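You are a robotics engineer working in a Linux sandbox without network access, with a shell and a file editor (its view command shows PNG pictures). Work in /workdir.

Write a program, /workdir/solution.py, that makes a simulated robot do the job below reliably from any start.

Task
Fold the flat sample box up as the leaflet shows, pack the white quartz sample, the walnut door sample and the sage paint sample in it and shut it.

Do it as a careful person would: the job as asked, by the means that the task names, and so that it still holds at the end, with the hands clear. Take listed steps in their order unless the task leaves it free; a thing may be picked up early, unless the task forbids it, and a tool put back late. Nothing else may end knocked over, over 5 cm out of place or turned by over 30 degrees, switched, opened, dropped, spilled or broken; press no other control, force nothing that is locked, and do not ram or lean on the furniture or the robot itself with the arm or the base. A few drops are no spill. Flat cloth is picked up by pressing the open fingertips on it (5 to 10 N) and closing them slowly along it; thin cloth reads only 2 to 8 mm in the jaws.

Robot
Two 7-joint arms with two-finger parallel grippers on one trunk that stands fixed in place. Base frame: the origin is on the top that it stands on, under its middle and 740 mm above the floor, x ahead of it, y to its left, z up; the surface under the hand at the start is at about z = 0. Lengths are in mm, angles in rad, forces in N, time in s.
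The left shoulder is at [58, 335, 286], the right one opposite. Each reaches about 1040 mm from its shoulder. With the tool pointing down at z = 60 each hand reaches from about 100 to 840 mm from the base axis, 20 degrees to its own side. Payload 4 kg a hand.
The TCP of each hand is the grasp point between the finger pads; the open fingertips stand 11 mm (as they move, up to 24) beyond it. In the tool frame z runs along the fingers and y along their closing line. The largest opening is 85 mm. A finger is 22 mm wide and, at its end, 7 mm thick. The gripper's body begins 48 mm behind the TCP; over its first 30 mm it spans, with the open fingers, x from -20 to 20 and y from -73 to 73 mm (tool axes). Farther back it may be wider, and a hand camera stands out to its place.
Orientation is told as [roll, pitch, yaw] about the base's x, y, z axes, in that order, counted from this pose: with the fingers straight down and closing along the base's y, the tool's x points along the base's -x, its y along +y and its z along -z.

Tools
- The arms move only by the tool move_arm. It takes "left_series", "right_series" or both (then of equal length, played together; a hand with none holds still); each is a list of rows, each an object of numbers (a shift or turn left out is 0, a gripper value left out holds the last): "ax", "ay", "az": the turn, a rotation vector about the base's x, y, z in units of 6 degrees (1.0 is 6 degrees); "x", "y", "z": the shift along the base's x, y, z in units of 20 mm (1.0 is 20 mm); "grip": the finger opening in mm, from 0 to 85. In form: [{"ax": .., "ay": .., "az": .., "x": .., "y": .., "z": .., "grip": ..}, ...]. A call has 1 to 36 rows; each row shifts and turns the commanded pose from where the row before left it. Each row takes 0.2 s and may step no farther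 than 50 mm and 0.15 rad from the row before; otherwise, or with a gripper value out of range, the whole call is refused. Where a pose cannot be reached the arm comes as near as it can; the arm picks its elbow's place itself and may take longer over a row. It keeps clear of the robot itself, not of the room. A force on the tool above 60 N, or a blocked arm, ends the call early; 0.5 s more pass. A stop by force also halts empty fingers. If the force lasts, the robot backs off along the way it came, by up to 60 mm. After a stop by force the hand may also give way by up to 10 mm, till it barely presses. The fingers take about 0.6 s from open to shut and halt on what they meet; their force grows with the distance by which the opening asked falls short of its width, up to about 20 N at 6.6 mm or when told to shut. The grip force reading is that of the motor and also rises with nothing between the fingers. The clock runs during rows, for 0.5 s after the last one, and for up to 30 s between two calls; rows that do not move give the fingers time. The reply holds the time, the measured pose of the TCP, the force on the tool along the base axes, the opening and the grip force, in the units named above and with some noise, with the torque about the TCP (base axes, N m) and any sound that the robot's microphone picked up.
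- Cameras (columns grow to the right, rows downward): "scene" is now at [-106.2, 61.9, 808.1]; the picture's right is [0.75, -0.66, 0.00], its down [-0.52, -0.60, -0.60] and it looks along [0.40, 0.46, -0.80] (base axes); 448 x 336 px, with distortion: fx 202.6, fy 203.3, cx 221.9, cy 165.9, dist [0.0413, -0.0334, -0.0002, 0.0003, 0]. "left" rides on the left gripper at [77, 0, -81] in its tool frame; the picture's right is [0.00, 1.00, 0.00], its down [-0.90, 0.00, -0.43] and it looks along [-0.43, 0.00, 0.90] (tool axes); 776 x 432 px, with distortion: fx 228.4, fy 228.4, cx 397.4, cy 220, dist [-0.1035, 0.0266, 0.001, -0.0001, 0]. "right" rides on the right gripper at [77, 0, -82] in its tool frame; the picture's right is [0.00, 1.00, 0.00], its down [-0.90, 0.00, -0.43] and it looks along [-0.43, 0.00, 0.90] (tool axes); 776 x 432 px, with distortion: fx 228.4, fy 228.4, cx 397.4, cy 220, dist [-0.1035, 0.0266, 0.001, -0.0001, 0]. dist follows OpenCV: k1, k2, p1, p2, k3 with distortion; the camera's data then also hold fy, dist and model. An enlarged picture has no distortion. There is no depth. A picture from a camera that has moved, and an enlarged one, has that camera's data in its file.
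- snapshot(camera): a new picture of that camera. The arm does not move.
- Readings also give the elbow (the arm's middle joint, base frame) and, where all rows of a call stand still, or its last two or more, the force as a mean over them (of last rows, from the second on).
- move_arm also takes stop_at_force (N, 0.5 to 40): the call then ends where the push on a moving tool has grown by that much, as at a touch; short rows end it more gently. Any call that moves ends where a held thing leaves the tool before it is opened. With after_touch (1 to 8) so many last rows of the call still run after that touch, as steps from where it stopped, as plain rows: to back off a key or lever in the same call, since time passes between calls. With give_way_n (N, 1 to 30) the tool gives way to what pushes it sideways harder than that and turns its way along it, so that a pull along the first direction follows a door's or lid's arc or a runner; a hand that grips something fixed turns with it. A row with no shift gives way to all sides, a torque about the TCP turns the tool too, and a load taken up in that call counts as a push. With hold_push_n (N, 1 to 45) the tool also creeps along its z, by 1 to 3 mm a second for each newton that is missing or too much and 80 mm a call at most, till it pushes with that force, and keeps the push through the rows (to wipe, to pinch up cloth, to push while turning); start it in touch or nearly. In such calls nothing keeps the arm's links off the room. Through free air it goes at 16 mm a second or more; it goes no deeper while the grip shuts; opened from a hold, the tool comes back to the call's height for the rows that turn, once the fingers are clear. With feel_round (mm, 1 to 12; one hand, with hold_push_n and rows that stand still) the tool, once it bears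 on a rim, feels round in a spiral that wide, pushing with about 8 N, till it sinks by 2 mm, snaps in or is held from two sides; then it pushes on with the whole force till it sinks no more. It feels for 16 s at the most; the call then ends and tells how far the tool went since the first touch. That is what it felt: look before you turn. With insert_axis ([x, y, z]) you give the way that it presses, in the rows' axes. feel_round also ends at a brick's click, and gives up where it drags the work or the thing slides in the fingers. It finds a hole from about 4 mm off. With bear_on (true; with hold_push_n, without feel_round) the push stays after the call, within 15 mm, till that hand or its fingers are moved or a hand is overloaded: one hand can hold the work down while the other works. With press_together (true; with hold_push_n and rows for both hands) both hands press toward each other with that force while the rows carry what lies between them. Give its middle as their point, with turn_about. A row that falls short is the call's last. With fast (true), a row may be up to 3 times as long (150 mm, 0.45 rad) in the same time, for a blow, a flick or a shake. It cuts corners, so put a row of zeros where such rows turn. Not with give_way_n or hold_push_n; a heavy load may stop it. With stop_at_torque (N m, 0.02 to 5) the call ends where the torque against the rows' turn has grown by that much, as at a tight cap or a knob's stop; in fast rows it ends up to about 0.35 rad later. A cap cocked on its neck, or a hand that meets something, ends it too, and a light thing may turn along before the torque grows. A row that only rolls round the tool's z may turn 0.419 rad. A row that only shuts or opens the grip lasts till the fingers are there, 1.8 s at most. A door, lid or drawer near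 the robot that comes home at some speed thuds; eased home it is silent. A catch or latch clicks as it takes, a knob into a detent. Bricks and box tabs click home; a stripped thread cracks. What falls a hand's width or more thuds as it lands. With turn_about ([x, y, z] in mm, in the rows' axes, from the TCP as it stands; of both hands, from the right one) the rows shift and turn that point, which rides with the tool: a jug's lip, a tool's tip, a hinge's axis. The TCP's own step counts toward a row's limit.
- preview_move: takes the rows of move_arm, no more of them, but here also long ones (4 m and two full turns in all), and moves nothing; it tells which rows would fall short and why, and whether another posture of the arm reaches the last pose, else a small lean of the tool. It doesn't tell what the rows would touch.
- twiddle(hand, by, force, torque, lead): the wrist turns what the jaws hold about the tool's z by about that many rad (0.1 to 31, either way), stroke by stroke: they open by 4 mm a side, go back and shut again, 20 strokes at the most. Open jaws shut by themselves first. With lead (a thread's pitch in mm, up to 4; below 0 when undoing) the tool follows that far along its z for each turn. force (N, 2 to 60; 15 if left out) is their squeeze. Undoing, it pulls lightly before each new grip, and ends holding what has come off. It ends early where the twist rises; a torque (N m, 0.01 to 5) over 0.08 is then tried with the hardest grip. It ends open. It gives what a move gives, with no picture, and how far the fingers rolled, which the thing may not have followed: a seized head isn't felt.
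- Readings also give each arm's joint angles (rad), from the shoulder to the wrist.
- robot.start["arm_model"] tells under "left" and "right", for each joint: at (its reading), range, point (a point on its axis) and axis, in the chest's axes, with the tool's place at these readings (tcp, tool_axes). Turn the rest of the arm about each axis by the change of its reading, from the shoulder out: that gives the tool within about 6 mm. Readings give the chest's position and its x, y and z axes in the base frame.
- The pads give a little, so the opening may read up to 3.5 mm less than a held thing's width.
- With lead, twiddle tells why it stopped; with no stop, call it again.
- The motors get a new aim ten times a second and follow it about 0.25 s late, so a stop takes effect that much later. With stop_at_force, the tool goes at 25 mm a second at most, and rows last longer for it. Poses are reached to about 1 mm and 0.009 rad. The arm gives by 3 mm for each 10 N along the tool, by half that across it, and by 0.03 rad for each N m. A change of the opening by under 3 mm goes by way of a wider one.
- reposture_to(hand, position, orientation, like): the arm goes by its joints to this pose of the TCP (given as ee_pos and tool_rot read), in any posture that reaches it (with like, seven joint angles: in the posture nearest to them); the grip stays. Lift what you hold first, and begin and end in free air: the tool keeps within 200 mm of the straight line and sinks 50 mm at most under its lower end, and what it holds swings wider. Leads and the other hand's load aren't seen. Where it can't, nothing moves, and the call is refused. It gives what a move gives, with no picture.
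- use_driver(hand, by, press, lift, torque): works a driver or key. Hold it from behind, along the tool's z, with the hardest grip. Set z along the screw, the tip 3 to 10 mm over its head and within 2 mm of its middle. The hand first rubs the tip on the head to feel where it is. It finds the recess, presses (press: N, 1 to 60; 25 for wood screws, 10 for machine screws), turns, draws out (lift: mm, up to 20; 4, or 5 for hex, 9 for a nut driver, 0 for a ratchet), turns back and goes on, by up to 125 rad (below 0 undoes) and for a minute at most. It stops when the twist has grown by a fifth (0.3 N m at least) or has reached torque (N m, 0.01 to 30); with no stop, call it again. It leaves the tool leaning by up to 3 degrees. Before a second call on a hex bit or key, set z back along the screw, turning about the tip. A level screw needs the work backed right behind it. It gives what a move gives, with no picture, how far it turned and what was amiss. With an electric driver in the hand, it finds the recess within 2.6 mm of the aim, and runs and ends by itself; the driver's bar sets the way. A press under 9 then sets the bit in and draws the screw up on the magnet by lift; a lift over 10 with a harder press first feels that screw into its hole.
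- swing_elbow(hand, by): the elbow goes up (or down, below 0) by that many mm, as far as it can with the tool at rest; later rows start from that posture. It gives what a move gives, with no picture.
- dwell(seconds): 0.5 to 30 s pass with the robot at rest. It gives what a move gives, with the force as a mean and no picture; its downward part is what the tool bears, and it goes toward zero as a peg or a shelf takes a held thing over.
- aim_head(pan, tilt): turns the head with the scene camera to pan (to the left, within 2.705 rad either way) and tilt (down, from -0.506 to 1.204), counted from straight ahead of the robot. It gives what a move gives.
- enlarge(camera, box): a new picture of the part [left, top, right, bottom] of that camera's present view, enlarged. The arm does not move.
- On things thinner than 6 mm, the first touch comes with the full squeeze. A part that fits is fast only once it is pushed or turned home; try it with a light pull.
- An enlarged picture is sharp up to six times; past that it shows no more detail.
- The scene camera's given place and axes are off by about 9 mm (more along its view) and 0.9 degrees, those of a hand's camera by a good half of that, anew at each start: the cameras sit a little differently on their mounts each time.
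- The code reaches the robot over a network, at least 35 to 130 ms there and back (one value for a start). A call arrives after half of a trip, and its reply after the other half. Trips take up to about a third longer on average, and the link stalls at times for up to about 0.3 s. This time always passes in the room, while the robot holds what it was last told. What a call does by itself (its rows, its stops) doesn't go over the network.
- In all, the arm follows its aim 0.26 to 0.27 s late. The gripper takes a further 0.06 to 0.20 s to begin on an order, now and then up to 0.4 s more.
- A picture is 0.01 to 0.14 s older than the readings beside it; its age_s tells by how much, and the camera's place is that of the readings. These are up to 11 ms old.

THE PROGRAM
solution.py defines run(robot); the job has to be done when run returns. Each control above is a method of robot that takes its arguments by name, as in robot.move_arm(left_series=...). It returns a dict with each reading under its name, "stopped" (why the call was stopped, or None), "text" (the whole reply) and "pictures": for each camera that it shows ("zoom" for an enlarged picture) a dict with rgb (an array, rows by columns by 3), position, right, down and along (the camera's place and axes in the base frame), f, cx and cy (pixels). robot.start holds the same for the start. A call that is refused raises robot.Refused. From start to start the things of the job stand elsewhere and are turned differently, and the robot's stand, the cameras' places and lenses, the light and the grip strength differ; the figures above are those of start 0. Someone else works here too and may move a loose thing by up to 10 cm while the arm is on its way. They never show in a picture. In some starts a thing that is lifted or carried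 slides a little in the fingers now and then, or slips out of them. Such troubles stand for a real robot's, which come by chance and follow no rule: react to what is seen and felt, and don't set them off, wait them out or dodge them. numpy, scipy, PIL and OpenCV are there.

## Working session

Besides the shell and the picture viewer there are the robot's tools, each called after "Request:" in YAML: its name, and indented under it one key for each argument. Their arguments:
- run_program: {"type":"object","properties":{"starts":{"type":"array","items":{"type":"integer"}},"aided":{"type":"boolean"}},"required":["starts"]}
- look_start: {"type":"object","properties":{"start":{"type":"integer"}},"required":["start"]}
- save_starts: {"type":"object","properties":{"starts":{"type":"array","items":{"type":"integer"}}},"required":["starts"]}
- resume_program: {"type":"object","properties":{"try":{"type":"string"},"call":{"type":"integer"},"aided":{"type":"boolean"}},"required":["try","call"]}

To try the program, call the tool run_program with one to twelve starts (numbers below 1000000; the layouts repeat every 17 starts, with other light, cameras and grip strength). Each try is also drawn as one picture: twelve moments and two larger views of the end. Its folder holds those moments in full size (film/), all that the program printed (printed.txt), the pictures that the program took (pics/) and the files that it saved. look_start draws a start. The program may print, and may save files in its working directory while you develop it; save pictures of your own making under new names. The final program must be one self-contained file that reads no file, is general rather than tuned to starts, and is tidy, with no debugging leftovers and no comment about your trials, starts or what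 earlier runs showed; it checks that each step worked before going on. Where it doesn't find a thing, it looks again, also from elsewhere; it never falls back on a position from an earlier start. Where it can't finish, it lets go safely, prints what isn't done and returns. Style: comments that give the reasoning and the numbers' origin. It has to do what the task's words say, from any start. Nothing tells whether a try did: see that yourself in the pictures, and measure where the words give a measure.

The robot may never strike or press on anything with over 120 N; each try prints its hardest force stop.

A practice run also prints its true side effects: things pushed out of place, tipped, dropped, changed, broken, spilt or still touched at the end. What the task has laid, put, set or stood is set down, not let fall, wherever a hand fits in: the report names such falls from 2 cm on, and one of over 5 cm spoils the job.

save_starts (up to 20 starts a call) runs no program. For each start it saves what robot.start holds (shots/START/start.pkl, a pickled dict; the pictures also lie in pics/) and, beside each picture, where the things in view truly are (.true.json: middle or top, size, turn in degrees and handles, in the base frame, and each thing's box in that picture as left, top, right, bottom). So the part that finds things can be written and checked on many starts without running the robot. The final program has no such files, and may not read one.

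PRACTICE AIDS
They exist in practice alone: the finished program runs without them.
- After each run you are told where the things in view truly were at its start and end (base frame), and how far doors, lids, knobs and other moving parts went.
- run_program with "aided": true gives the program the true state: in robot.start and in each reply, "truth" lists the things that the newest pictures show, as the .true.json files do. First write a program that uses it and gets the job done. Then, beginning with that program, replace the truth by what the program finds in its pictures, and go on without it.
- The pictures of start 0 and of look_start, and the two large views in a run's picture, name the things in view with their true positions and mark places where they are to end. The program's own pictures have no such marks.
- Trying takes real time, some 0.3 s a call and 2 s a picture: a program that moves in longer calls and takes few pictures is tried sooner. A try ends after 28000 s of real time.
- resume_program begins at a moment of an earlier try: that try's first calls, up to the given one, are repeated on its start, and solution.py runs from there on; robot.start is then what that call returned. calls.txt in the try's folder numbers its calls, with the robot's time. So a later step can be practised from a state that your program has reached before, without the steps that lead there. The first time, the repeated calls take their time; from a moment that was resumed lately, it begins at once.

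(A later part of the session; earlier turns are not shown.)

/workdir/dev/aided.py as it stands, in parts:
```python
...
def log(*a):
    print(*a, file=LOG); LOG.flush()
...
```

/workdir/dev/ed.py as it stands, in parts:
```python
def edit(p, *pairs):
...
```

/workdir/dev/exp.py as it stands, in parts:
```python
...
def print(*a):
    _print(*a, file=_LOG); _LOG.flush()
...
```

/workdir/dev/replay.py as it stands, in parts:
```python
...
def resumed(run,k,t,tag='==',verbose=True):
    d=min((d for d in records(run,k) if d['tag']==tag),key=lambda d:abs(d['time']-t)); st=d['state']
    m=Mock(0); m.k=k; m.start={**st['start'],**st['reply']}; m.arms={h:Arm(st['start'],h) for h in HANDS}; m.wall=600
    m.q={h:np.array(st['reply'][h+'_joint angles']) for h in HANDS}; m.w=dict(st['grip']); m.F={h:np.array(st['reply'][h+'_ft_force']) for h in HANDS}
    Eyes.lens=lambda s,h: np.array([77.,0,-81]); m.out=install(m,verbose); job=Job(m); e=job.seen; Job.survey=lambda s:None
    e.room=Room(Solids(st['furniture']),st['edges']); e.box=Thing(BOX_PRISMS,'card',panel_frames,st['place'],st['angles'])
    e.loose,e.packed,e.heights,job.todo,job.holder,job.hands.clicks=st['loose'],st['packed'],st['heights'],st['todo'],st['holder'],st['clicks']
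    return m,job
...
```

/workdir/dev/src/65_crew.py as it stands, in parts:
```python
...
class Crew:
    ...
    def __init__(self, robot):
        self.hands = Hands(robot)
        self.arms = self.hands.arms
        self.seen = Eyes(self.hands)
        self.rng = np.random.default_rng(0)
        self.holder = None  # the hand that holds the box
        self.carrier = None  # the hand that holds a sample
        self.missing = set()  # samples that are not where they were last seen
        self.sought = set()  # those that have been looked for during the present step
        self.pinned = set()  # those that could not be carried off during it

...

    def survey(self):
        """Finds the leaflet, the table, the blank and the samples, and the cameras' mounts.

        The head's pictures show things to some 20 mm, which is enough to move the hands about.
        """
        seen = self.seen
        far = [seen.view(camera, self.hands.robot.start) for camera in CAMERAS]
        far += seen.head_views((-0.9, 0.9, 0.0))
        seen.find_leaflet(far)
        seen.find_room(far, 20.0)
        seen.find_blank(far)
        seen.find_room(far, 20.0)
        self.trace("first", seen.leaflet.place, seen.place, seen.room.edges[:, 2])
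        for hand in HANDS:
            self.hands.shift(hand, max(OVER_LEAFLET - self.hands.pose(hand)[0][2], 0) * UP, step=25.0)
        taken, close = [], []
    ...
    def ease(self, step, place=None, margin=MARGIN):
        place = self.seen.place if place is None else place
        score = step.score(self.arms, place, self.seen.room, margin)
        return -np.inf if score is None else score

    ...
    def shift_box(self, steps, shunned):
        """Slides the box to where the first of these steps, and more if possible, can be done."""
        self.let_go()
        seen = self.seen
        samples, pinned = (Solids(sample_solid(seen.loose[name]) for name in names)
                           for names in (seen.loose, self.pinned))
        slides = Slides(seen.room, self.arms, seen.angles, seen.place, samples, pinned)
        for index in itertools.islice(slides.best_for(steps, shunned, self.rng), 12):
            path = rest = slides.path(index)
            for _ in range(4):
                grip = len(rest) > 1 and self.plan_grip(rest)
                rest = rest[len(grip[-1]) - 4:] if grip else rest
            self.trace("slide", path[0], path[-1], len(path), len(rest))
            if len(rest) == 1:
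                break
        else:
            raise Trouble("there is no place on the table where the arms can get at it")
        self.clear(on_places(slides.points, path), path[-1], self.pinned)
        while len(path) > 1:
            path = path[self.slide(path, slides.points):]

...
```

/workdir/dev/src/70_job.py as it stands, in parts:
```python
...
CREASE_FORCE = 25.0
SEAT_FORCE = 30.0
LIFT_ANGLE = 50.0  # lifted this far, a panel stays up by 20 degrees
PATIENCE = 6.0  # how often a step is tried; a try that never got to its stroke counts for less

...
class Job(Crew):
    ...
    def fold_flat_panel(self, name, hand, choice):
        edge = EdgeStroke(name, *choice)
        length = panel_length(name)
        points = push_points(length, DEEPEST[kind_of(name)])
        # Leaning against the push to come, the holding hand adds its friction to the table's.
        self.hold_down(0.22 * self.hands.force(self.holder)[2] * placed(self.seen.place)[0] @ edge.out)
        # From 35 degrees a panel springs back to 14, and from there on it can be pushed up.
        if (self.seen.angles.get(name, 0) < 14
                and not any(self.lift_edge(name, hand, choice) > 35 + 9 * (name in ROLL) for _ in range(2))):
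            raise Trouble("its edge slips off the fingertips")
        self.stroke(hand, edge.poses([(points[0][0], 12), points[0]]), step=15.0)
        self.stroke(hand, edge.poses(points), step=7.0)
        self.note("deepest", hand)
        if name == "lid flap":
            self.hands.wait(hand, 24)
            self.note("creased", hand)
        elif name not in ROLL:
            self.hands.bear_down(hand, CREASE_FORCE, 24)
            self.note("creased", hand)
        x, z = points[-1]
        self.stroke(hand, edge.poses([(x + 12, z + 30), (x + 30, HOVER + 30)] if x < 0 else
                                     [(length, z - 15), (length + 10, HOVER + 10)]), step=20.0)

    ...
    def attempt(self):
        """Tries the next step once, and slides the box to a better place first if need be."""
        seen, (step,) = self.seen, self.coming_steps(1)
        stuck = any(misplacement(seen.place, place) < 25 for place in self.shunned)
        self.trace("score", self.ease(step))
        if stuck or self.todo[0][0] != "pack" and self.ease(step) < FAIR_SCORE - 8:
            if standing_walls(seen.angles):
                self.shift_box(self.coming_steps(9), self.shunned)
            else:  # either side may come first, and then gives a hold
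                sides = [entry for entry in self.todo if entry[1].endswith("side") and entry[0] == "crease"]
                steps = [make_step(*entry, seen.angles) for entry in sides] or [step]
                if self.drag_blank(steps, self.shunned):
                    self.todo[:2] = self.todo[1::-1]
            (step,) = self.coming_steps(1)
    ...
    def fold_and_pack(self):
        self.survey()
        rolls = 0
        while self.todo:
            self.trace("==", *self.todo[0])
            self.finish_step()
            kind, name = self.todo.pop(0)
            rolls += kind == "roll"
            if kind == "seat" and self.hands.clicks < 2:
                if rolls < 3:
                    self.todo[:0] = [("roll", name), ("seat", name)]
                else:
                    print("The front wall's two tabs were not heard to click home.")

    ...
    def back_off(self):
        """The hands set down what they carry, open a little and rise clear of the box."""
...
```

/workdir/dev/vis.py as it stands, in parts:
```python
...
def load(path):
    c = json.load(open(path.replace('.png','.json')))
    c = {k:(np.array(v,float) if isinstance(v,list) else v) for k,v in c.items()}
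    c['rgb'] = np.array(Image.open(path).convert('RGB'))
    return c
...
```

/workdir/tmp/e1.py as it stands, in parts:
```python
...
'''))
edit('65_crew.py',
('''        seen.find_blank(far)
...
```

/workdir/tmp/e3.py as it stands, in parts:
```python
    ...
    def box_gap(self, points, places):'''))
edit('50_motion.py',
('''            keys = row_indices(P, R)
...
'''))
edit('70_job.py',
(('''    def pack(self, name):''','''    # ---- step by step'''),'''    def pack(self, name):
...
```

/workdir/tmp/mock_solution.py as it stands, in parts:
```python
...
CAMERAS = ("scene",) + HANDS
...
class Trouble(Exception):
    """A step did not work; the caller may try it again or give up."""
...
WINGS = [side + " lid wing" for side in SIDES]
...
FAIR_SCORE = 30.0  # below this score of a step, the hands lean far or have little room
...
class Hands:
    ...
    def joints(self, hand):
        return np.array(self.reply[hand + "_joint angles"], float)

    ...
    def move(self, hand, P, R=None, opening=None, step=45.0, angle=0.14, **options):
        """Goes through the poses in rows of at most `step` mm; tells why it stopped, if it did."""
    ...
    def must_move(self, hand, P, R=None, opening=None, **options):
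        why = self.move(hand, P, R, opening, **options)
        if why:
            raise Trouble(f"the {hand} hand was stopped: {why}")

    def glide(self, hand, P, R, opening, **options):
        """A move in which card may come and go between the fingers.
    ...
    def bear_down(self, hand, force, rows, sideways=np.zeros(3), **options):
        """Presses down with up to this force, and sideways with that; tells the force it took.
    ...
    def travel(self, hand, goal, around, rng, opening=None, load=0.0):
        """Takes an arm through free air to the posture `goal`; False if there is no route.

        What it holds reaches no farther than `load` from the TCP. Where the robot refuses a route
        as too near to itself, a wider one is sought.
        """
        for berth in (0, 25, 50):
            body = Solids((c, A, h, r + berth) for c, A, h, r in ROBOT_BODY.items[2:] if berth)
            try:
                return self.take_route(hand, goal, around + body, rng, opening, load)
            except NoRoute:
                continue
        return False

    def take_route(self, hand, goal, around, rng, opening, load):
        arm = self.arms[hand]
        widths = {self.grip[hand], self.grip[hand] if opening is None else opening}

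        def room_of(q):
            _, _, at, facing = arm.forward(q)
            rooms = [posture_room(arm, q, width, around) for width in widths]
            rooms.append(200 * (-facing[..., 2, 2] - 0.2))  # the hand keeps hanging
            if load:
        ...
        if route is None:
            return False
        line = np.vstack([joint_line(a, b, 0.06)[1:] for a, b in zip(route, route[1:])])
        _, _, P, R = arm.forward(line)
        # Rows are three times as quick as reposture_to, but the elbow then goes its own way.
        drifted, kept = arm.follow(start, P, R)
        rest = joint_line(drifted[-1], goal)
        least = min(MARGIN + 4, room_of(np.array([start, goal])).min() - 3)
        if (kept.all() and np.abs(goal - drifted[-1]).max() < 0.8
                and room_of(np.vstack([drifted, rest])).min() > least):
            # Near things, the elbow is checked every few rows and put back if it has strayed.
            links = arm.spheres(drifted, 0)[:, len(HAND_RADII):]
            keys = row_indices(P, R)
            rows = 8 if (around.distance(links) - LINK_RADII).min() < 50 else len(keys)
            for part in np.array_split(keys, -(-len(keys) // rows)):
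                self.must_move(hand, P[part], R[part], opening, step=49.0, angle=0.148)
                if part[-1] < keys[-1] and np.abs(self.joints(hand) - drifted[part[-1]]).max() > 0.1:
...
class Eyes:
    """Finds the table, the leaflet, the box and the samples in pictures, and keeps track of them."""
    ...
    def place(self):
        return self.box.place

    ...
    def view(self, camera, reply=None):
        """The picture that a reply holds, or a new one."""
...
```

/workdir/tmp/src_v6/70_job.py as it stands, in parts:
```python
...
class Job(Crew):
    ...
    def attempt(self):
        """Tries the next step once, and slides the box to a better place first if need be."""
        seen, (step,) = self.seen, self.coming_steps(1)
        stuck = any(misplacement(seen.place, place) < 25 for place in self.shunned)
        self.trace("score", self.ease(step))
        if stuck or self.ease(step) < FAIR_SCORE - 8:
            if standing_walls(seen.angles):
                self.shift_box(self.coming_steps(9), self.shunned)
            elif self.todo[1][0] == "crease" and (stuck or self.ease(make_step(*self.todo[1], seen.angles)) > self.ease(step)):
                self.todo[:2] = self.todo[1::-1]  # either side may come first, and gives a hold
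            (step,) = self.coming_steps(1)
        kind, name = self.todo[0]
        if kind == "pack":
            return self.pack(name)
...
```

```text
truly, at the start (base frame, mm): flat sample box middle [281.0, 279.0, 2.0], turned 120.0 degrees; white quartz sample middle [613.0, 469.0, 10.0], turned 138.0 degrees; flat sample box inside top [279.0, 278.0, 3.0], turned 120.0 degrees; walnut door sample middle [466.0, 532.0, 10.0], turned -146.0 degrees; sage paint sample middle [548.0, 257.0, 10.0], turned 127.0 degrees; sample box leaflet middle [348.0, -45.0, 133.0], turned -130.0 degrees; flat sample box left side middle [340.0, 178.0, 2.0], turned to 0.0 degrees (shut 90.0, open 0.0); flat sample box left back ear middle [235.0, 116.0, 2.0], turned to 0.0 degrees (shut 90.0, open 0.0); flat sample box right front ear middle [327.0, 442.0, 2.0], turned to -0.0 degrees (shut 90.0, open 0.0); flat sample box left front ear middle [445.0, 240.0, 2.0], turned to -0.0 degrees (shut 90.0, open 0.0); flat sample box inner wall middle [435.0, 370.0, 2.0], turned to 0.0 degrees (shut 90.0, open 0.0); flat sample box wall top middle [411.0, 355.0, 2.0], turned to -0.0 degrees (shut 90.0, open 0.0); flat sample box front wall middle [386.0, 341.0, 2.0], turned to -0.0 degrees (shut 90.0, open 0.0); flat sample box left lid wing middle [126.0, 63.0, 2.0], turned to 0.0 degrees (shut 90.0, open 0.0); flat sample box back wall middle [175.0, 217.0, 2.0], turned to -0.0 degrees (shut 90.0, open 0.0); flat sample box right side middle [221.0, 380.0, 2.0], turned to 0.0 degrees (shut 90.0, open 0.0)
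truly, at the end (base frame, mm): flat sample box lid middle [527.0, 332.0, 55.0], turned to 91.2 degrees (shut 90.0, open 0.0); flat sample box right lid wing middle [521.0, 416.0, 35.0], turned to 99.4 degrees (shut 90.0, open 0.0); flat sample box right side middle [523.0, 424.0, 27.0], turned to 89.4 degrees (shut 90.0, open 0.0); flat sample box back wall middle [437.0, 322.0, 27.0], turned to 87.5 degrees (shut 90.0, open 0.0); flat sample box wall top middle [627.0, 344.0, 53.0], turned to 88.6 degrees (shut 90.0, open 0.0); flat sample box lid flap middle [618.0, 343.0, 35.0], turned to 88.2 degrees (shut 90.0, open 0.0); flat sample box left lid wing middle [540.0, 250.0, 35.0], turned to 99.9 degrees (shut 90.0, open 0.0); flat sample box inner wall middle [623.0, 344.0, 28.0], turned to 90.6 degrees (shut 90.0, open 0.0); flat sample box front wall middle [630.0, 345.0, 27.0], turned to 89.4 degrees (shut 90.0, open 0.0); flat sample box left side middle [545.0, 242.0, 27.0], turned to 89.8 degrees (shut 90.0, open 0.0); sample box leaflet middle [348.0, -45.0, 133.0], turned -130.0 degrees
truly, parts that move: flat sample box left side turns from 90 (shut) to 0 (open) degrees: 0 at the start, 0 to 159.8 on the way, 89.8 at the end; flat sample box left back ear turns from 90 (shut) to 0 (open) degrees: 0 at the start, -70.7 to 156.8 on the way, 89.4 at the end; flat sample box right front ear turns from 90 (shut) to 0 (open) degrees: -0 at the start, -77.4 to 155.2 on the way, 89.6 at the end; flat sample box left front ear turns from 90 (shut) to 0 (open) degrees: -0 at the start, -74.6 to 153.9 on the way, 89.6 at the end; flat sample box inner wall turns from 90 (shut) to 0 (open) degrees: 0 at the start, 0 to 109.8 on the way, 90.6 at the end; flat sample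 box wall top turns from 90 (shut) to 0 (open) degrees: -0 at the start, -0 to 97.6 on the way, 88.6 at the end; flat sample box front wall turns from 90 (shut) to 0 (open) degrees: -0 at the start, -0 to 90 on the way, 89.4 at the end; flat sample box left lid wing turns from 90 (shut) to 0 (open) degrees: 0 at the start, 0 to 172 on the way, 99.9 at the end
The box is folded, packed and shut.

start 88: the program ran to its end; ended at 1335 s after 689 calls; force stops 0; side effects: none; picture: runs/069_start88/film.png
truly, at the start (base frame, mm): flat sample box middle [162.0, -113.0, 2.0], turned -174.0 degrees; white quartz sample middle [264.0, 207.0, 10.0], turned -141.0 degrees; flat sample box inside top [162.0, -115.0, 3.0], turned -174.0 degrees; walnut door sample middle [393.0, -60.0, 10.0], turned 54.0 degrees; sage paint sample middle [452.0, 87.0, 10.0], turned -3.0 degrees; sample box leaflet middle [462.0, -364.0, 133.0], turned -105.0 degrees; flat sample box left back ear middle [291.0, -222.0, 2.0], turned to 0.0 degrees (shut 90.0, open 0.0); flat sample box left lid wing middle [294.0, -343.0, 2.0], turned to 0.0 degrees (shut 90.0, open 0.0); flat sample box left side middle [279.0, -101.0, 2.0], turned to 0.0 degrees (shut 90.0, open 0.0); flat sample box left front ear middle [266.0, 21.0, 2.0], turned to -0.0 degrees (shut 90.0, open 0.0); flat sample box back wall middle [175.0, -235.0, 2.0], turned to -0.0 degrees (shut 90.0, open 0.0); flat sample box lid middle [187.0, -351.0, 2.0], turned to 0.0 degrees (shut 90.0, open 0.0); flat sample box lid flap middle [199.0, -463.0, 2.0], turned to 0.0 degrees (shut 90.0, open 0.0); flat sample box inner wall middle [143.0, 66.0, 2.0], turned to 0.0 degrees (shut 90.0, open 0.0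); flat sample box wall top middle [146.0, 37.0, 2.0], turned to -0.0 degrees (shut 90.0, open 0.0); flat sample box front wall middle [149.0, 9.0, 2.0], turned to -0.0 degrees (shut 90.0, open 0.0)
truly, at the end (base frame, mm): flat sample box inside top [327.0, 31.0, 3.0], turned 150.0 degrees; flat sample box lid middle [326.0, 27.0, 49.0], turned to 92.5 degrees (shut 90.0, open 0.0); flat sample box left lid wing middle [399.0, -12.0, 29.0], turned to 99.9 degrees (shut 90.0, open 0.0); flat sample box left side middle [408.0, -14.0, 27.0], turned to 89.9 degrees (shut 90.0, open 0.0); flat sample box back wall middle [280.0, -52.0, 27.0], turned to 89.6 degrees (shut 90.0, open 0.0); flat sample box wall top middle [375.0, 113.0, 52.0], turned to 92.5 degrees (shut 90.0, open 0.0); flat sample box right lid wing middle [255.0, 71.0, 30.0], turned to 102.7 degrees (shut 90.0, open 0.0); flat sample box lid flap middle [371.0, 106.0, 25.0], turned to 87.6 degrees (shut 90.0, open 0.0); flat sample box inner wall middle [373.0, 110.0, 27.0], turned to 86.7 degrees (shut 90.0, open 0.0); flat sample box right side middle [249.0, 78.0, 27.0], turned to 89.9 degrees (shut 90.0, open 0.0); flat sample box front wall middle [377.0, 116.0, 27.0], turned to 89.5 degrees (shut 90.0, open 0.0); sample box leaflet middle [462.0, -364.0, 133.0], turned -105.0 degrees
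truly, parts that move: flat sample box left back ear turns from 90 (shut) to 0 (open) degrees: 0 at the start, -78 to 158.2 on the way, 91.3 at the end; flat sample box left lid wing turns from 90 (shut) to 0 (open) degrees: 0 at the start, 0 to 172 on the way, 99.9 at the end; flat sample box left side turns from 90 (shut) to 0 (open) degrees: 0 at the start, 0 to 160.9 on the way, 89.9 at the end; flat sample box left front ear turns from 90 (shut) to 0 (open) degrees: -0 at the start, -78.1 to 151 on the way, 89.6 at the end; flat sample box back wall turns from 90 (shut) to 0 (open) degrees: -0 at the start, -0.7 to 90.5 on the way, 89.6 at the end; flat sample box lid turns from 90 (shut) to 0 (open) degrees: 0 at the start, -5.9 to 92.5 on the way, 92.5 at the end; flat sample box lid flap turns from 90 (shut) to 0 (open) degrees: 0 at the start, 0 to 130.8 on the way, 87.6 at the end; flat sample box inner wall turns from 90 (shut) to 0 (open) degrees: 0 at the start, 0 to 108.3 on the way, 86.7 at the end
crease the lid flap: its edge slips off the fingertips.
crease the right lid wing: not far enough yet.
The box is folded, packed and shut.

start 103: the program ran to its end; ended at 1472 s after 757 calls; force stops 0; side effects: none; picture: runs/069_start103/film.png
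truly, at the start (base frame, mm): flat sample box middle [121.0, -169.0, 2.0], turned 176.0 degrees; white quartz sample middle [94.0, 168.0, 10.0], turned -63.0 degrees; flat sample box inside top [121.0, -170.0, 3.0], turned 176.0 degrees; walnut door sample middle [3.0, 200.0, 10.0], turned 96.0 degrees; sage paint sample middle [273.0, 34.0, 10.0], turned 117.0 degrees; sample box leaflet middle [359.0, -283.0, 133.0], turned -92.0 degrees; flat sample box left side middle [238.0, -177.0, 2.0], turned to 0.0 degrees (shut 90.0, open 0.0); flat sample box left back ear middle [230.0, -298.0, 2.0], turned to 0.0 degrees (shut 90.0, open 0.0); flat sample box left front ear middle [246.0, -55.0, 2.0], turned to -0.0 degrees (shut 90.0, open 0.0); flat sample box left lid wing middle [211.0, -418.0, 2.0], turned to 0.0 degrees (shut 90.0, open 0.0)
truly, at the end (base frame, mm): flat sample box inside top [342.0, 299.0, 3.0], turned 147.0 degrees; flat sample box lid middle [339.0, 295.0, 50.0], turned to 93.8 degrees (shut 90.0, open 0.0); flat sample box back wall middle [290.0, 219.0, 27.0], turned to 87.7 degrees (shut 90.0, open 0.0); flat sample box left lid wing middle [411.0, 252.0, 30.0], turned to 99.6 degrees (shut 90.0, open 0.0); flat sample box left side middle [420.0, 252.0, 27.0], turned to 89.8 degrees (shut 90.0, open 0.0); flat sample box right lid wing middle [270.0, 343.0, 30.0], turned to 99.8 degrees (shut 90.0, open 0.0); flat sample box wall top middle [393.0, 380.0, 52.0], turned to 92.3 degrees (shut 90.0, open 0.0); flat sample box right side middle [265.0, 350.0, 27.0], turned to 89.8 degrees (shut 90.0, open 0.0); flat sample box lid flap middle [388.0, 373.0, 27.0], turned to 86.0 degrees (shut 90.0, open 0.0); flat sample box inner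 wall middle [391.0, 377.0, 27.0], turned to 86.9 degrees (shut 90.0, open 0.0); flat sample box front wall middle [395.0, 383.0, 27.0], turned to 89.5 degrees (shut 90.0, open 0.0); sample box leaflet middle [359.0, -283.0, 133.0], turned -92.0 degrees
truly, parts that move: flat sample box left side turns from 90 (shut) to 0 (open) degrees: 0 at the start, 0 to 160.6 on the way, 89.8 at the end; flat sample box left back ear turns from 90 (shut) to 0 (open) degrees: 0 at the start, -77.1 to 160.7 on the way, 90.6 at the end; flat sample box left front ear turns from 90 (shut) to 0 (open) degrees: -0 at the start, -77.2 to 150.8 on the way, 89.6 at the end; flat sample box left lid wing turns from 90 (shut) to 0 (open) degrees: 0 at the start, 0 to 172 on the way, 99.6 at the end; flat sample box front wall turns from 90 (shut) to 0 (open) degrees: -0 at the start, -0 to 90.5 on the way, 89.5 at the end; flat sample box wall top turns from 90 (shut) to 0 (open) degrees: -0 at the start, -0 to 98 on the way, 92.3 at the end; flat sample box inner wall turns from 90 (shut) to 0 (open) degrees: 0 at the start, 0 to 108.1 on the way, 86.9 at the end; flat sample box back wall turns from 90 (shut) to 0 (open) degrees: -0 at the start, -0.5 to 90.5 on the way, 87.7 at the end
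crease the right side: the right hand was stopped: stopped in row 19 (right hand): the held thing left the tool; the commanded pose is now the measured one.
The box is folded, packed and shut.
```

```bash
cd /workdir; cat runs/069_start73/log.txt | cut -c1-200; tail -8 runs/069_start73/calls.txt | cut -c1-400; for k in 75 76 77 78 81 83 88 103; do echo "-- $k"; grep -h -E "TROUBLE|falls short|contradicted|missing|lost|coax" runs/069_start$k/log.txt | cut -c1-200; done
```

```text
    7 first [ 385.    20.  -130.5] [320.  390.   22.5] [972. 300. 260. 420.]
   25 lost
   45 close [320.5 404.   23.2]
END 61.1 box=331,408,23t0 WH=370,646,-139z10 WA=577,280,-64z10 SA=720,407,-128z10
28 52.4 s move_arm
29 54.3 s reposture_to
30 56.4 s move_arm
31 58.5 s move_arm
32 61.1 s move_arm
33 64.7 s dwell
34 64.8 s snapshot
35 64.9 s snapshot
-- 75
   32 lost
  303 TROUBLE the arms cannot get at it box=288,321,-8t0
  532 TROUBLE the arms cannot get at it 
  557 TROUBLE the left hand was stopped: stopped in row 13 (left hand): the held thing left the tool; the commanded pose is now the measured one WH=668,506,56z10
  570 missing white quartz sample True 
  609 TROUBLE the walnut door sample has slipped out of the jaws 
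  625 missing walnut door sample True 
-- 76
 1033 TROUBLE the left hand was stopped: stopped in row 25 (left hand): the held thing left the tool; the commanded pose is now the measured one WH=562,405,47z10
 1054 missing white quartz sample True 
 1125 TROUBLE no hand can take it to the box 
-- 77
 1007 TROUBLE no hand can take it to the box 
-- 78
 1000 TROUBLE no hand can take it to the box 
-- 81
 1002 TROUBLE the arms cannot get at it box=473,430,24t0
 1216 TROUBLE the sage paint sample has been moved 
-- 83
 1035 TROUBLE no hand can take it to the box 
-- 88
  844 TROUBLE its edge slips off the fingertips flap=21
 1030 falls short
-- 103
  321 TROUBLE the right hand was stopped: stopped in row 19 (right hand): the held thing left the tool; the commanded pose is now the measured one WH=221,93,-62z10
  331 missing white quartz sample True 
```

```bash
cd /workdir; python3 - <<'E'
import glob,re
for f in sorted(glob.glob('runs/0[3-6]*/log.txt')):
    t=open(f).read()
    if '== shut' not in t: continue
    i=t.index('== shut'); a=t[:i]
    w=[re.findall(r'\b%s=(-?\d+)'%n,a)[-1:] for n in ('llw','rlw')]
    if any(x and int(x[0])<98 for x in w): print(f,w,re.findall(r'\blid=(-?\d+)',t)[-1:], 'TROUBLE' in t[i:])
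E
```

```text
(no output)
```

```bash
cd /workdir; cat runs/069_start73/calls.txt | sed -n 14,36p | tr '\n' ';'; ls runs/069_start73 runs/069_start73/film | head -40; dev/py - <<'E'
import pickle,numpy as np
np.set_printoptions(precision=2,suppress=True)
f=open('runs/069_start73/data.pkl','rb')
while True:
    try: d=pickle.load(f)
    except Exception: break
    if d['tag']=='view': h=d['hands']; print(d['time'],d['camera'],[(np.array(h[x+'_ee_pos']),np.array(h[x+'_joint angles'])) for x in ('left','right')])
E
cat runs/069_start73/pics/*left.json | tail -30 | head -5; ls runs/069_start73/pics | tail
```

```text
14 27.1 s snapshot;15 29.5 s aim_head;16 29.6 s snapshot;17 31.4 s aim_head;18 31.5 s snapshot;19 36.4 s move_arm;20 37.8 s move_arm;21 40.4 s reposture_to;22 42.5 s move_arm;23 44.2 s move_arm;24 45.4 s reposture_to;25 45.5 s snapshot;26 47.9 s move_arm;27 50.6 s move_arm;28 52.4 s move_arm;29 54.3 s reposture_to;30 56.4 s move_arm;31 58.5 s move_arm;32 61.1 s move_arm;33 64.7 s dwell;34 64.8 s snapshot;35 64.9 s snapshot;runs/069_start73:
calls.txt
data.pkl
film
film.png
log.txt
pics
printed.txt
solution.py

runs/069_start73/film:
00_0s.png
01_2s.png
02_7s.png
03_18s.png
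04_24s.png
05_27s.png
06_31s.png
07_38s.png
08_44s.png
09_51s.png
10_65s.png
11_65s.png
0.0 scene [(array([446.1, 606.1, 256.4]), array([-0.34,  0.45,  0.44,  1.48, -0.2 ,  1.26, -2.34])), (array([375.9,  17.4, 298.4]), array([ 0.85,  0.39,  0.03,  1.39, -0.01,  1.36,  2.32]))]
0.0 left [(array([446.1, 606.1, 256.4]), array([-0.34,  0.45,  0.44,  1.48, -0.2 ,  1.26, -2.34])), (array([375.9,  17.4, 298.4]), array([ 0.85,  0.39,  0.03,  1.39, -0.01,  1.36,  2.32]))]
0.0 right [(array([446.1, 606.1, 256.4]), array([-0.34,  0.45,  0.44,  1.48, -0.2 ,  1.26, -2.34])), (array([375.9,  17.4, 298.4]), array([ 0.85,  0.39,  0.03,  1.39, -0.01,  1.36,  2.32]))]
2.4 scene [(array([446.1, 606.1, 256.4]), array([-0.34,  0.45,  0.44,  1.48, -0.2 ,  1.26, -2.34])), (array([375.9,  17.4, 298.4]), array([ 0.85,  0.39,  0.03,  1.39, -0.01,  1.36,  2.32]))]
4.8 scene [(array([446.1, 606.1, 256.4]), array([-0.34,  0.45,  0.44,  1.48, -0.2 ,  1.26, -2.34])), (array([375.9,  17.4, 298.4]), array([ 0.85,  0.39,  0.03,  1.39, -0.01,  1.36,  2.32]))]
6.6 scene [(array([446.1, 606.1, 256.4]), array([-0.34,  0.45,  0.44,  1.48, -0.2 ,  1.26, -2.34])), (array([375.9,  17.4, 298.4]), array([ 0.85,  0.39,  0.03,  1.39, -0.01,  1.36,  2.32]))]
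24.8 left [(array([295.5, 323.1, 205.1]), array([ 0.34,  0.1 ,  0.08,  2.16,  0.2 ,  1.08, -2.47])), (array([376. ,  18.4, 330. ]), array([ 0.84,  0.38,  0.02,  1.3 , -0.01,  1.45,  2.32]))]
27.0 scene [(array([295.5, 323.1, 205.1]), array([ 0.34,  0.1 ,  0.08,  2.16,  0.2 ,  1.08, -2.47])), (array([376. ,  18.4, 330. ]), array([ 0.84,  0.38,  0.02,  1.3 , -0.01,  1.45,  2.32]))]
29.5 scene [(array([295.5, 323.1, 205.1]), array([ 0.34,  0.1 ,  0.08,  2.16,  0.2 ,  1.08, -2.47])), (array([376. ,  18.4, 330. ]), array([ 0.84,  0.38,  0.02,  1.3 , -0.01,  1.45,  2.32]))]
31.4 scene [(array([295.5, 323.1, 205.1]), array([ 0.34,  0.1 ,  0.08,  2.16,  0.2 ,  1.08, -2.47])), (array([376. ,  18.4, 330. ]), array([ 0.84,  0.38,  0.02,  1.3 , -0.01,  1.45,  2.32]))]
45.4 right [(array([396.6, 522.9, 428.4]), array([-0.06, -0.01,  0.46,  1.51,  0.  ,  1.4 , -2.47])), (array([295.2, 329. , 202.4]), array([ 1.14,  0.93,  0.04,  0.75, -0.25,  1.31,  1.01]))]
{"position": [370.1, 605.1, 335.4], "right": [0.0002, 1.0, -0.0001], "down": [0.9032, -0.0001, 0.4293], "along": [0.4293, -0.0001, -0.9032], "f": 228.4, "cx": 397.4, "cy": 220.0, "fy": 228.4, "dist": [-0.1035, 0.0266, 0.001, -0.0001, 0], "model": "radial", "age_s": 0.029}{"position": [268.9, 367.4, 300.9], "right": [0.8642, 0.5032, -0.0007], "down": [0.495, -0.8498, 0.1811], "along": [0.0905, -0.1568, -0.9835], "f": 228.4, "cx": 397.4, "cy": 220.0, "fy": 228.4, "dist": [-0.1035, 0.0266, 0.001, -0.0001, 0], "model": "radial", "age_s": 0.032}{"position": [596.3, 286.4, 442.6], "right": [-0.4731, 0.3837, -0.7931], "down": [-0.3389, 0.7515, 0.5659], "along": [0.8132, 0.5365, -0.2256], "f": 228.4, "cx": 397.4, "cy": 220.0, "fy": 228.4, "dist": [-0.1035, 0.0266, 0.001, -0.0001, 0], "model": "radial", "age_s": 0.041}018_scene.json
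018_scene.png
020_scene.json
020_scene.png
029_right.json
029_right.png
041_left.json
041_left.png
042_right.json
042_right.png
```

View /workdir/runs/069_start73/film.png

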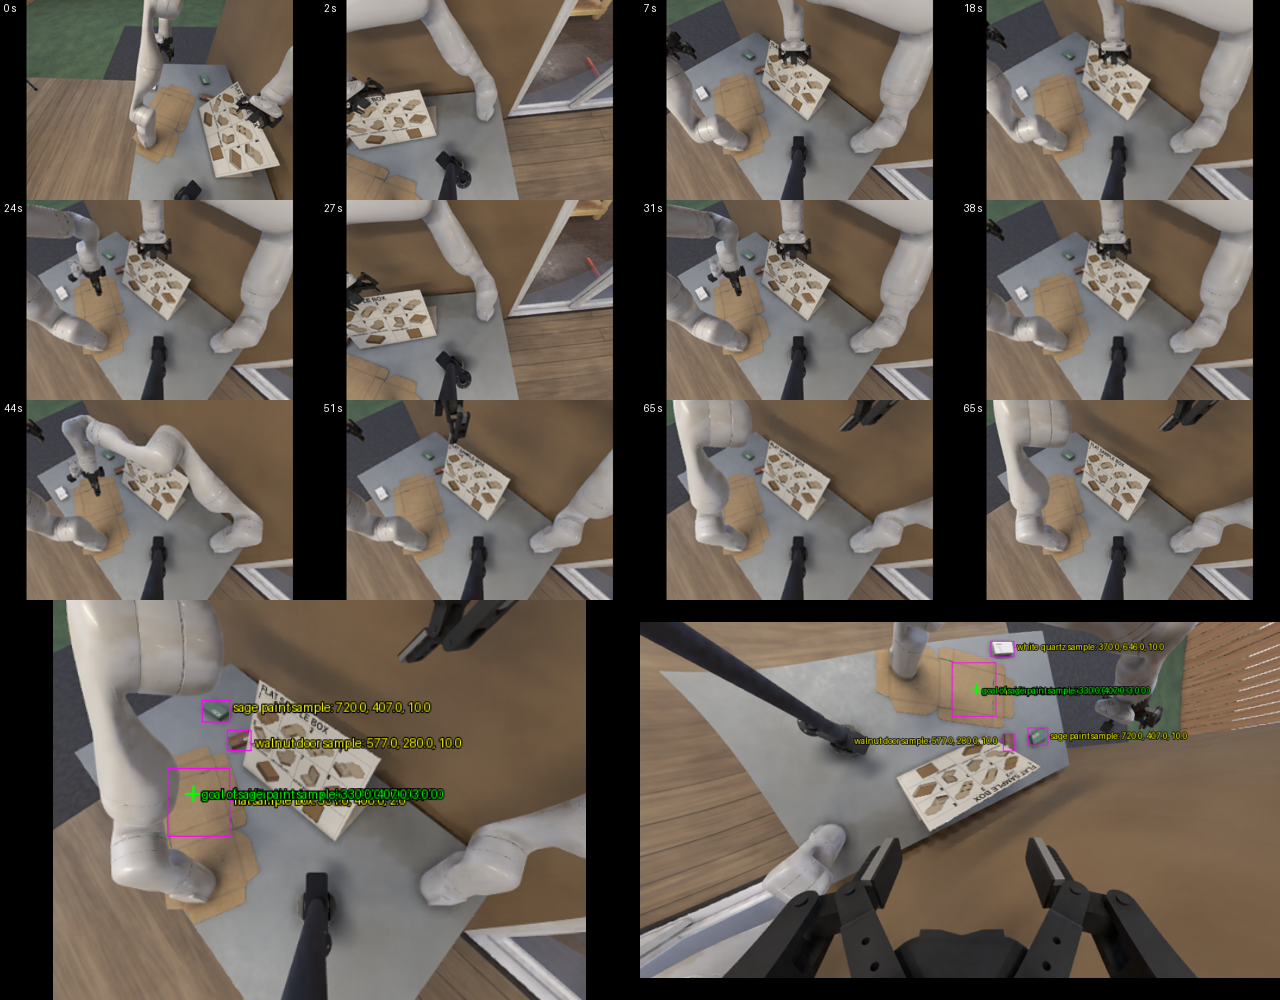

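```bash
cd /workdir; cat > /tmp/e6.py <<'E'
from dev.ed import edit
edit('50_motion.py',
 ('''        why = self.move(hand, P, R, opening, **options)
        if why:
            raise Trouble(f"the {hand} hand was stopped: {why}")

    def glide''','''        why = self.move(hand, P, R, opening, **options)
        if why:
            raise (NoRoute if why == "out of reach" else Trouble)(f"the {hand} hand was stopped: {why}")

    def glide'''),
 ('''        What it holds reaches no farther than `load` from the TCP. Where the robot refuses a route
        as too near to itself, a wider one is sought.
''','''        What it holds reaches no farther than `load` from the TCP. Where the robot refuses a route
        or falls short on it, a wider one is sought, and driven by the joints.
'''),
 ('return self.take_route(hand, goal, around + body, rng, opening, load)','return self.take_route(hand, goal, around + body, rng, opening, load, not berth)'),
 ('def take_route(self, hand, goal, around, rng, opening, load):','def take_route(self, hand, goal, around, rng, opening, load, by_rows):'),
 ('if (kept.all() and np.abs(goal','if (by_rows and kept.all() and np.abs(goal'))
edit('65_crew.py',
 ('''        seen = self.seen
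        far = [seen.view(camera, self.hands.robot.start) for camera in CAMERAS]
''','''        seen = self.seen = Eyes(self.hands)
        far = [seen.view(camera, start) for camera in CAMERAS]
'''),
 ('    def survey(self):','    def survey(self, start=None):'),
 ('''        self.seen = Eyes(self.hands)
        self.rng''','''        self.seen = Eyes(self.hands)
        self.rng'''))
edit('70_job.py',
 ('''        self.survey()
        rolls = 0
''','''        try:
            self.survey(self.hands.robot.start)
        except Trouble as trouble:
            print(f"The look round begins anew: {trouble}.")
            self.back_off()
            self.survey()
        rolls = 0
'''))
E
dev/py /tmp/e6.py; sed -i 's/def survey(self):/def survey(self, start=None):/' dev/mock.py; sed -i 's/Job.survey=lambda s:None/Job.survey=lambda *s:None/' dev/replay.py; grep -n "survey" dev/mock2.py; cat dev/src/*.py dev/truthroom.py > tmp/mock_solution.py
for k in 76 77 78 83; do echo "-- $k"; grep -A28 "== pack w[ah]" runs/069_start$k/log.txt | grep -E "==|TROUBLE|slide|score|laid|grasped" | cut -c1-150 | awk '!s[$0]++' | head -16; done
```

```text
-- 76
 1007 == pack white quartz sample call 505 cpu 62
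 1007 score 72.5
 1027 grasped l tip=-628,111,4 e=1,-1,-1 F=1,0,1 w=48 oF=-1,-1,0 WH=673,622,45z10
 1033 TROUBLE the left hand was stopped: stopped in row 25 (left hand): the held thing left the tool; the commanded pose is now the measured one WH=56
 1054 score 72.5
 1079 grasped l tip=-387,163,8 e=0,1,1 F=1,1,0 w=48 oF=0,0,0 WH=563,405,47z10
 1097 laid [ 0.7  1.6 -0. ] False WH=228,250,-39z13
 1097 == pack walnut door sample call 554 cpu 64
 1097 score -inf
 1116 grasped l tip=-513,244,5 e=0,0,0 F=0,-1,1 w=48 oF=0,0,0 WA=704,453,128z10
 1125 laid [-0.7 -1.2 -0.3] False 
 1125 TROUBLE no hand can take it to the box 
 1125 score -inf
 1125 slide [ 192.7  205.4 -128.8] [ 372.7  365.4 -106.3] 18 1
 1135 grasped l tip=-321,170,5 e=1,0,0 F=-1,1,0 w=48 oF=0,-1,0 
 1144 laid [ 0.  -1.3  0.1] False 
-- 77
  925 == pack white quartz sample call 500 cpu 63
  925 score 79.6
  952 grasped l tip=-486,-60,8 e=0,-1,1 F=0,0,0 w=48 oF=-1,0,0 WH=633,617,-45z10
  972 laid [-1.5 -0.8 -0.5] False 
  972 == pack walnut door sample call 525 cpu 64
  972 score -inf
  992 grasped l tip=-497,-254,5 e=-1,0,0 F=0,0,0 w=48 oF=0,0,0 WA=525,774,15z10
 1007 laid [ 0.4 -2.6 -1. ] False 
 1007 TROUBLE no hand can take it to the box 
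 1007 score -inf
 1007 slide [ 278.6  273.2 -143.4] [ 378.6  353.2 -120.9] 12 1
 1049 grasped l tip=4,290,5 e=0,-1,0 F=0,0,0 w=48 oF=-1,0,0 WA=624,198,14z10
 1064 laid [-1.  -1.7 -0.6] False WA=340,347,59z13
 1064 == pack sage paint sample call 578 cpu 69
 1064 score 79.7
 1075 grasped l tip=-307,217,5 e=0,0,0 F=0,1,0 w=48 oF=1,-1,0 SA=726,499,-136z10
-- 78
  930 == pack white quartz sample call 474 cpu 62
  930 score 72.6
  954 grasped l tip=-589,183,8 e=0,1,0 F=0,0,0 w=48 oF=0,0,0 
  976 laid [ 1.5 -1.2 -0.3] False WH=254,245,-30z13
  976 == pack walnut door sample call 498 cpu 63
  976 score -inf
  991 grasped l tip=-591,25,5 e=1,-1,0 F=0,-1,0 w=48 oF=0,0,1 
 1000 laid [ 1.5 -0.5 -0.4] False 
 1000 TROUBLE no hand can take it to the box 
 1000 score -inf
 1000 slide [ 225.7  195.5 -119.5] [345.7 335.5 -74.5] 19 1
 1036 grasped l tip=-38,197,5 e=-1,0,0 F=0,1,0 w=48 oF=1,0,0 WA=527,426,22z10
 1050 laid [0.3 0.5 0.1] False WA=322,303,-75z13
 1050 == pack sage paint sample call 544 cpu 69
 1050 score 79.6
 1064 grasped l tip=84,260,5 e=0,0,0 F=0,0,-1 w=48 oF=0,-1,0 SA=619,324,104z10
-- 83
  999 == pack white quartz sample call 524 cpu 61
  999 score 70.4
 1024 grasped l tip=-696,-10,5 e=0,1,0 F=-1,-1,0 w=48 oF=0,-1,0 WH=523,775,42z10
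 1035 laid [-3.3 -0.1  0.1] False 
 1035 TROUBLE no hand can take it to the box 
 1035 score 70.4
 1035 slide [ 178.   175.  -120.8] [338.  375.  -60.8] 24 1
 1046 grasped l tip=-365,126,5 e=0,-1,0 F=0,0,1 w=48 oF=0,0,0 WH=472,423,42z10
 1056 laid [ 1.4  1.3 -0.2] False WH=525,775,42z10
 1097 grasped l tip=-262,360,5 e=0,0,0 F=0,0,0 w=48 oF=-1,-1,0 WH=524,776,42z10
 1112 laid [-0.3  0.3 -0.4] False 
 1112 == pack walnut door sample call 585 cpu 76
 1112 score 79.6
 1124 grasped l tip=-2,418,8 e=0,1,0 F=0,0,0 w=48 oF=0,0,0 WA=701,576,-120z10
 1142 laid [0.9 0.9 0.2] False 
 1142 == pack sage paint sample call 603 cpu 77
```

```bash
cd /workdir; cat > /tmp/e7.py <<'E'
from dev.ed import edit
edit('65_crew.py',
 ('''        """Slides the box to where the first of these steps, and more if possible, can be done."""''',
  '''        """Slides the box to where the first of these steps, and more if possible, can be done,
        if there is such a place."""'''),
 ('''            raise Trouble("there is no place on the table where the arms can get at it")
''','''            return
'''))
edit('70_job.py',
 ('if stuck or self.todo[0][0] != "pack" and self.ease(step) < FAIR_SCORE - 8:','if stuck or self.ease(step) < FAIR_SCORE - 8:'),
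 ('''            self.hands.bear_down(hand, CREASE_FORCE, 24)
''','''            self.hands.bear_down(hand, CREASE_FORCE, WING_ROWS[name] if name in WINGS else 24)
'''),
 ('SEAT_FORCE = 30.0\n','SEAT_FORCE = 30.0\nWING_ROWS = dict(zip(WINGS, (4, 10)))\n'))
E
dev/py /tmp/e7.py; dev/mockall.sh 1 3 10 12 | cut -c1-420; dev/build.sh dev/watch.py
```

```text
1 cr2 (sal) <drag -60,40> <drag -20,20>l cr120 (whr) (sal) [259,99,26] (whr)l ea302 (whl)r ea371l st427r ea450r ea489r st551r cr571r ro614 (whl) (war) (sal) [339,299,63]l se782l cr804r cr838r cr885r li929r up969r pa1020 (whl) pa1062 (war) pa1099 (sal) sh1135l The box is folded, packed and shut. calls 573 cpu 27
3 cr2 (wal)r cr76 (whr) (sal) [322,-13,-309]l ea202l ea226l st263r ea287l ea323r st367l cr394l ro435l se476r cr509 (wal) (sar) !!the right hand was stopped: out of reach (mock) crease the lid flap: the right hand was stopped: out of reacr cr651l cr678l li734r up782r pa830 (whr) pa863 (wal) pa898 (sar) sh930l The box is folded, packed and shut. calls 469 cpu 28
10 cr2r cr35 (whl) [554,-53,-33]l ea129l ea151l st170l ea185l ea220r st262l cr292l ro331 [497,-110,20]l se401l cr423r cr460 !!the arms cannot get at it crease the left lid wing: the arms cannot get at it. [271,4,-168]l cr542r li573l up607l pa651 (whl) pa688 [525,4,-160] (wal^) pa742 (sal) sh765l The box is folded, packed and shut. calls 401 cpu 24
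12 cr2r cr47 (wal) [532,-43,-33]l ea123l ea140l st162l ea178l ea215r st262l cr292 (sal)l ro354 (whl) (wal) (sal) [462,56,162] !!the right arm finds no route roll in the front wall: the right arm finds no route. !!the right arm finds no route roll in the front wall: the right arm finds no route. [419,13,170]r se543r cr565l cr600l cr637r li673l up716l pa765 (whl) pa807 (war) pa836 (sal) sh887l The box is folded, packed
```

```bash
cd /workdir && ls && ls dev dev/src && wc -l dev/src/*.py solution.py && grep -n "WING_ROWS" -r dev/src && cat dev/build.sh
```

```text
__pycache__
dev
log.txt
pics
runs
shots
solution.py
start0
tmp
dev:
again.py
aided.py
base.py
build.sh
data.py
ed.py
exp.py
final.py
kin0.py
lg.sh
lib.py
log.sh
mock.py
mock2.py
mockall.sh
mont.py
py
replay.py
run1.py
run2.py
run3.py
run4.py
run5.py
src
src_064
src_067
t_a.py
t_b.py
t_c.py
t_cal.py
t_cal2.py
t_col.py
t_comp.py
t_d.py
t_dbg.py
t_e.py
t_ears.py
t_f.py
t_first.py
t_g.py
t_jump.py
t_kin.py
t_leaf.py
t_map.py
t_map2.py
t_map3.py
t_mem.py
t_mos.py
t_moves.py
t_moves2.py
t_plan.py
t_res.py
t_room0.py
t_room1.py
t_sam.py
t_sam2.py
t_sam3.py
t_sam4.py
t_trk.py
t_trk0.py
t_trk2.py
t_trk3.py
topview.py
truthroom.py
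vis.py
watch.py
x0.py
x1.py
x10.py
x11.py
x2.py
x3.py
x4.py
x5.py
x6.py
x7.py
x8.py
x9.py

dev/src:
00_head.py
10_geometry.py
20_arm.py
30_box.py
40_plan.py
45_strokes.py
50_motion.py
55_view.py
60_eyes.py
65_crew.py
70_job.py
    16 dev/src/00_head.py
   117 dev/src/10_geometry.py
   160 dev/src/20_arm.py
   111 dev/src/30_box.py
   420 dev/src/40_plan.py
   482 dev/src/45_strokes.py
   214 dev/src/50_motion.py
   368 dev/src/55_view.py
   298 dev/src/60_eyes.py
   805 dev/src/65_crew.py
   395 dev/src/70_job.py
  3453 solution.py
  6839 total
dev/src/70_job.py:7:WING_ROWS = dict(zip(WINGS, (4, 10)))
dev/src/70_job.py:112:            self.hands.bear_down(hand, CREASE_FORCE, WING_ROWS[name] if name in WINGS else 24)
#!/bin/bash
# usage: build.sh [extra dev files...]
cd /workdir; cat dev/src/*.py "$@" > solution.py; python3 -m py_compile solution.py
```

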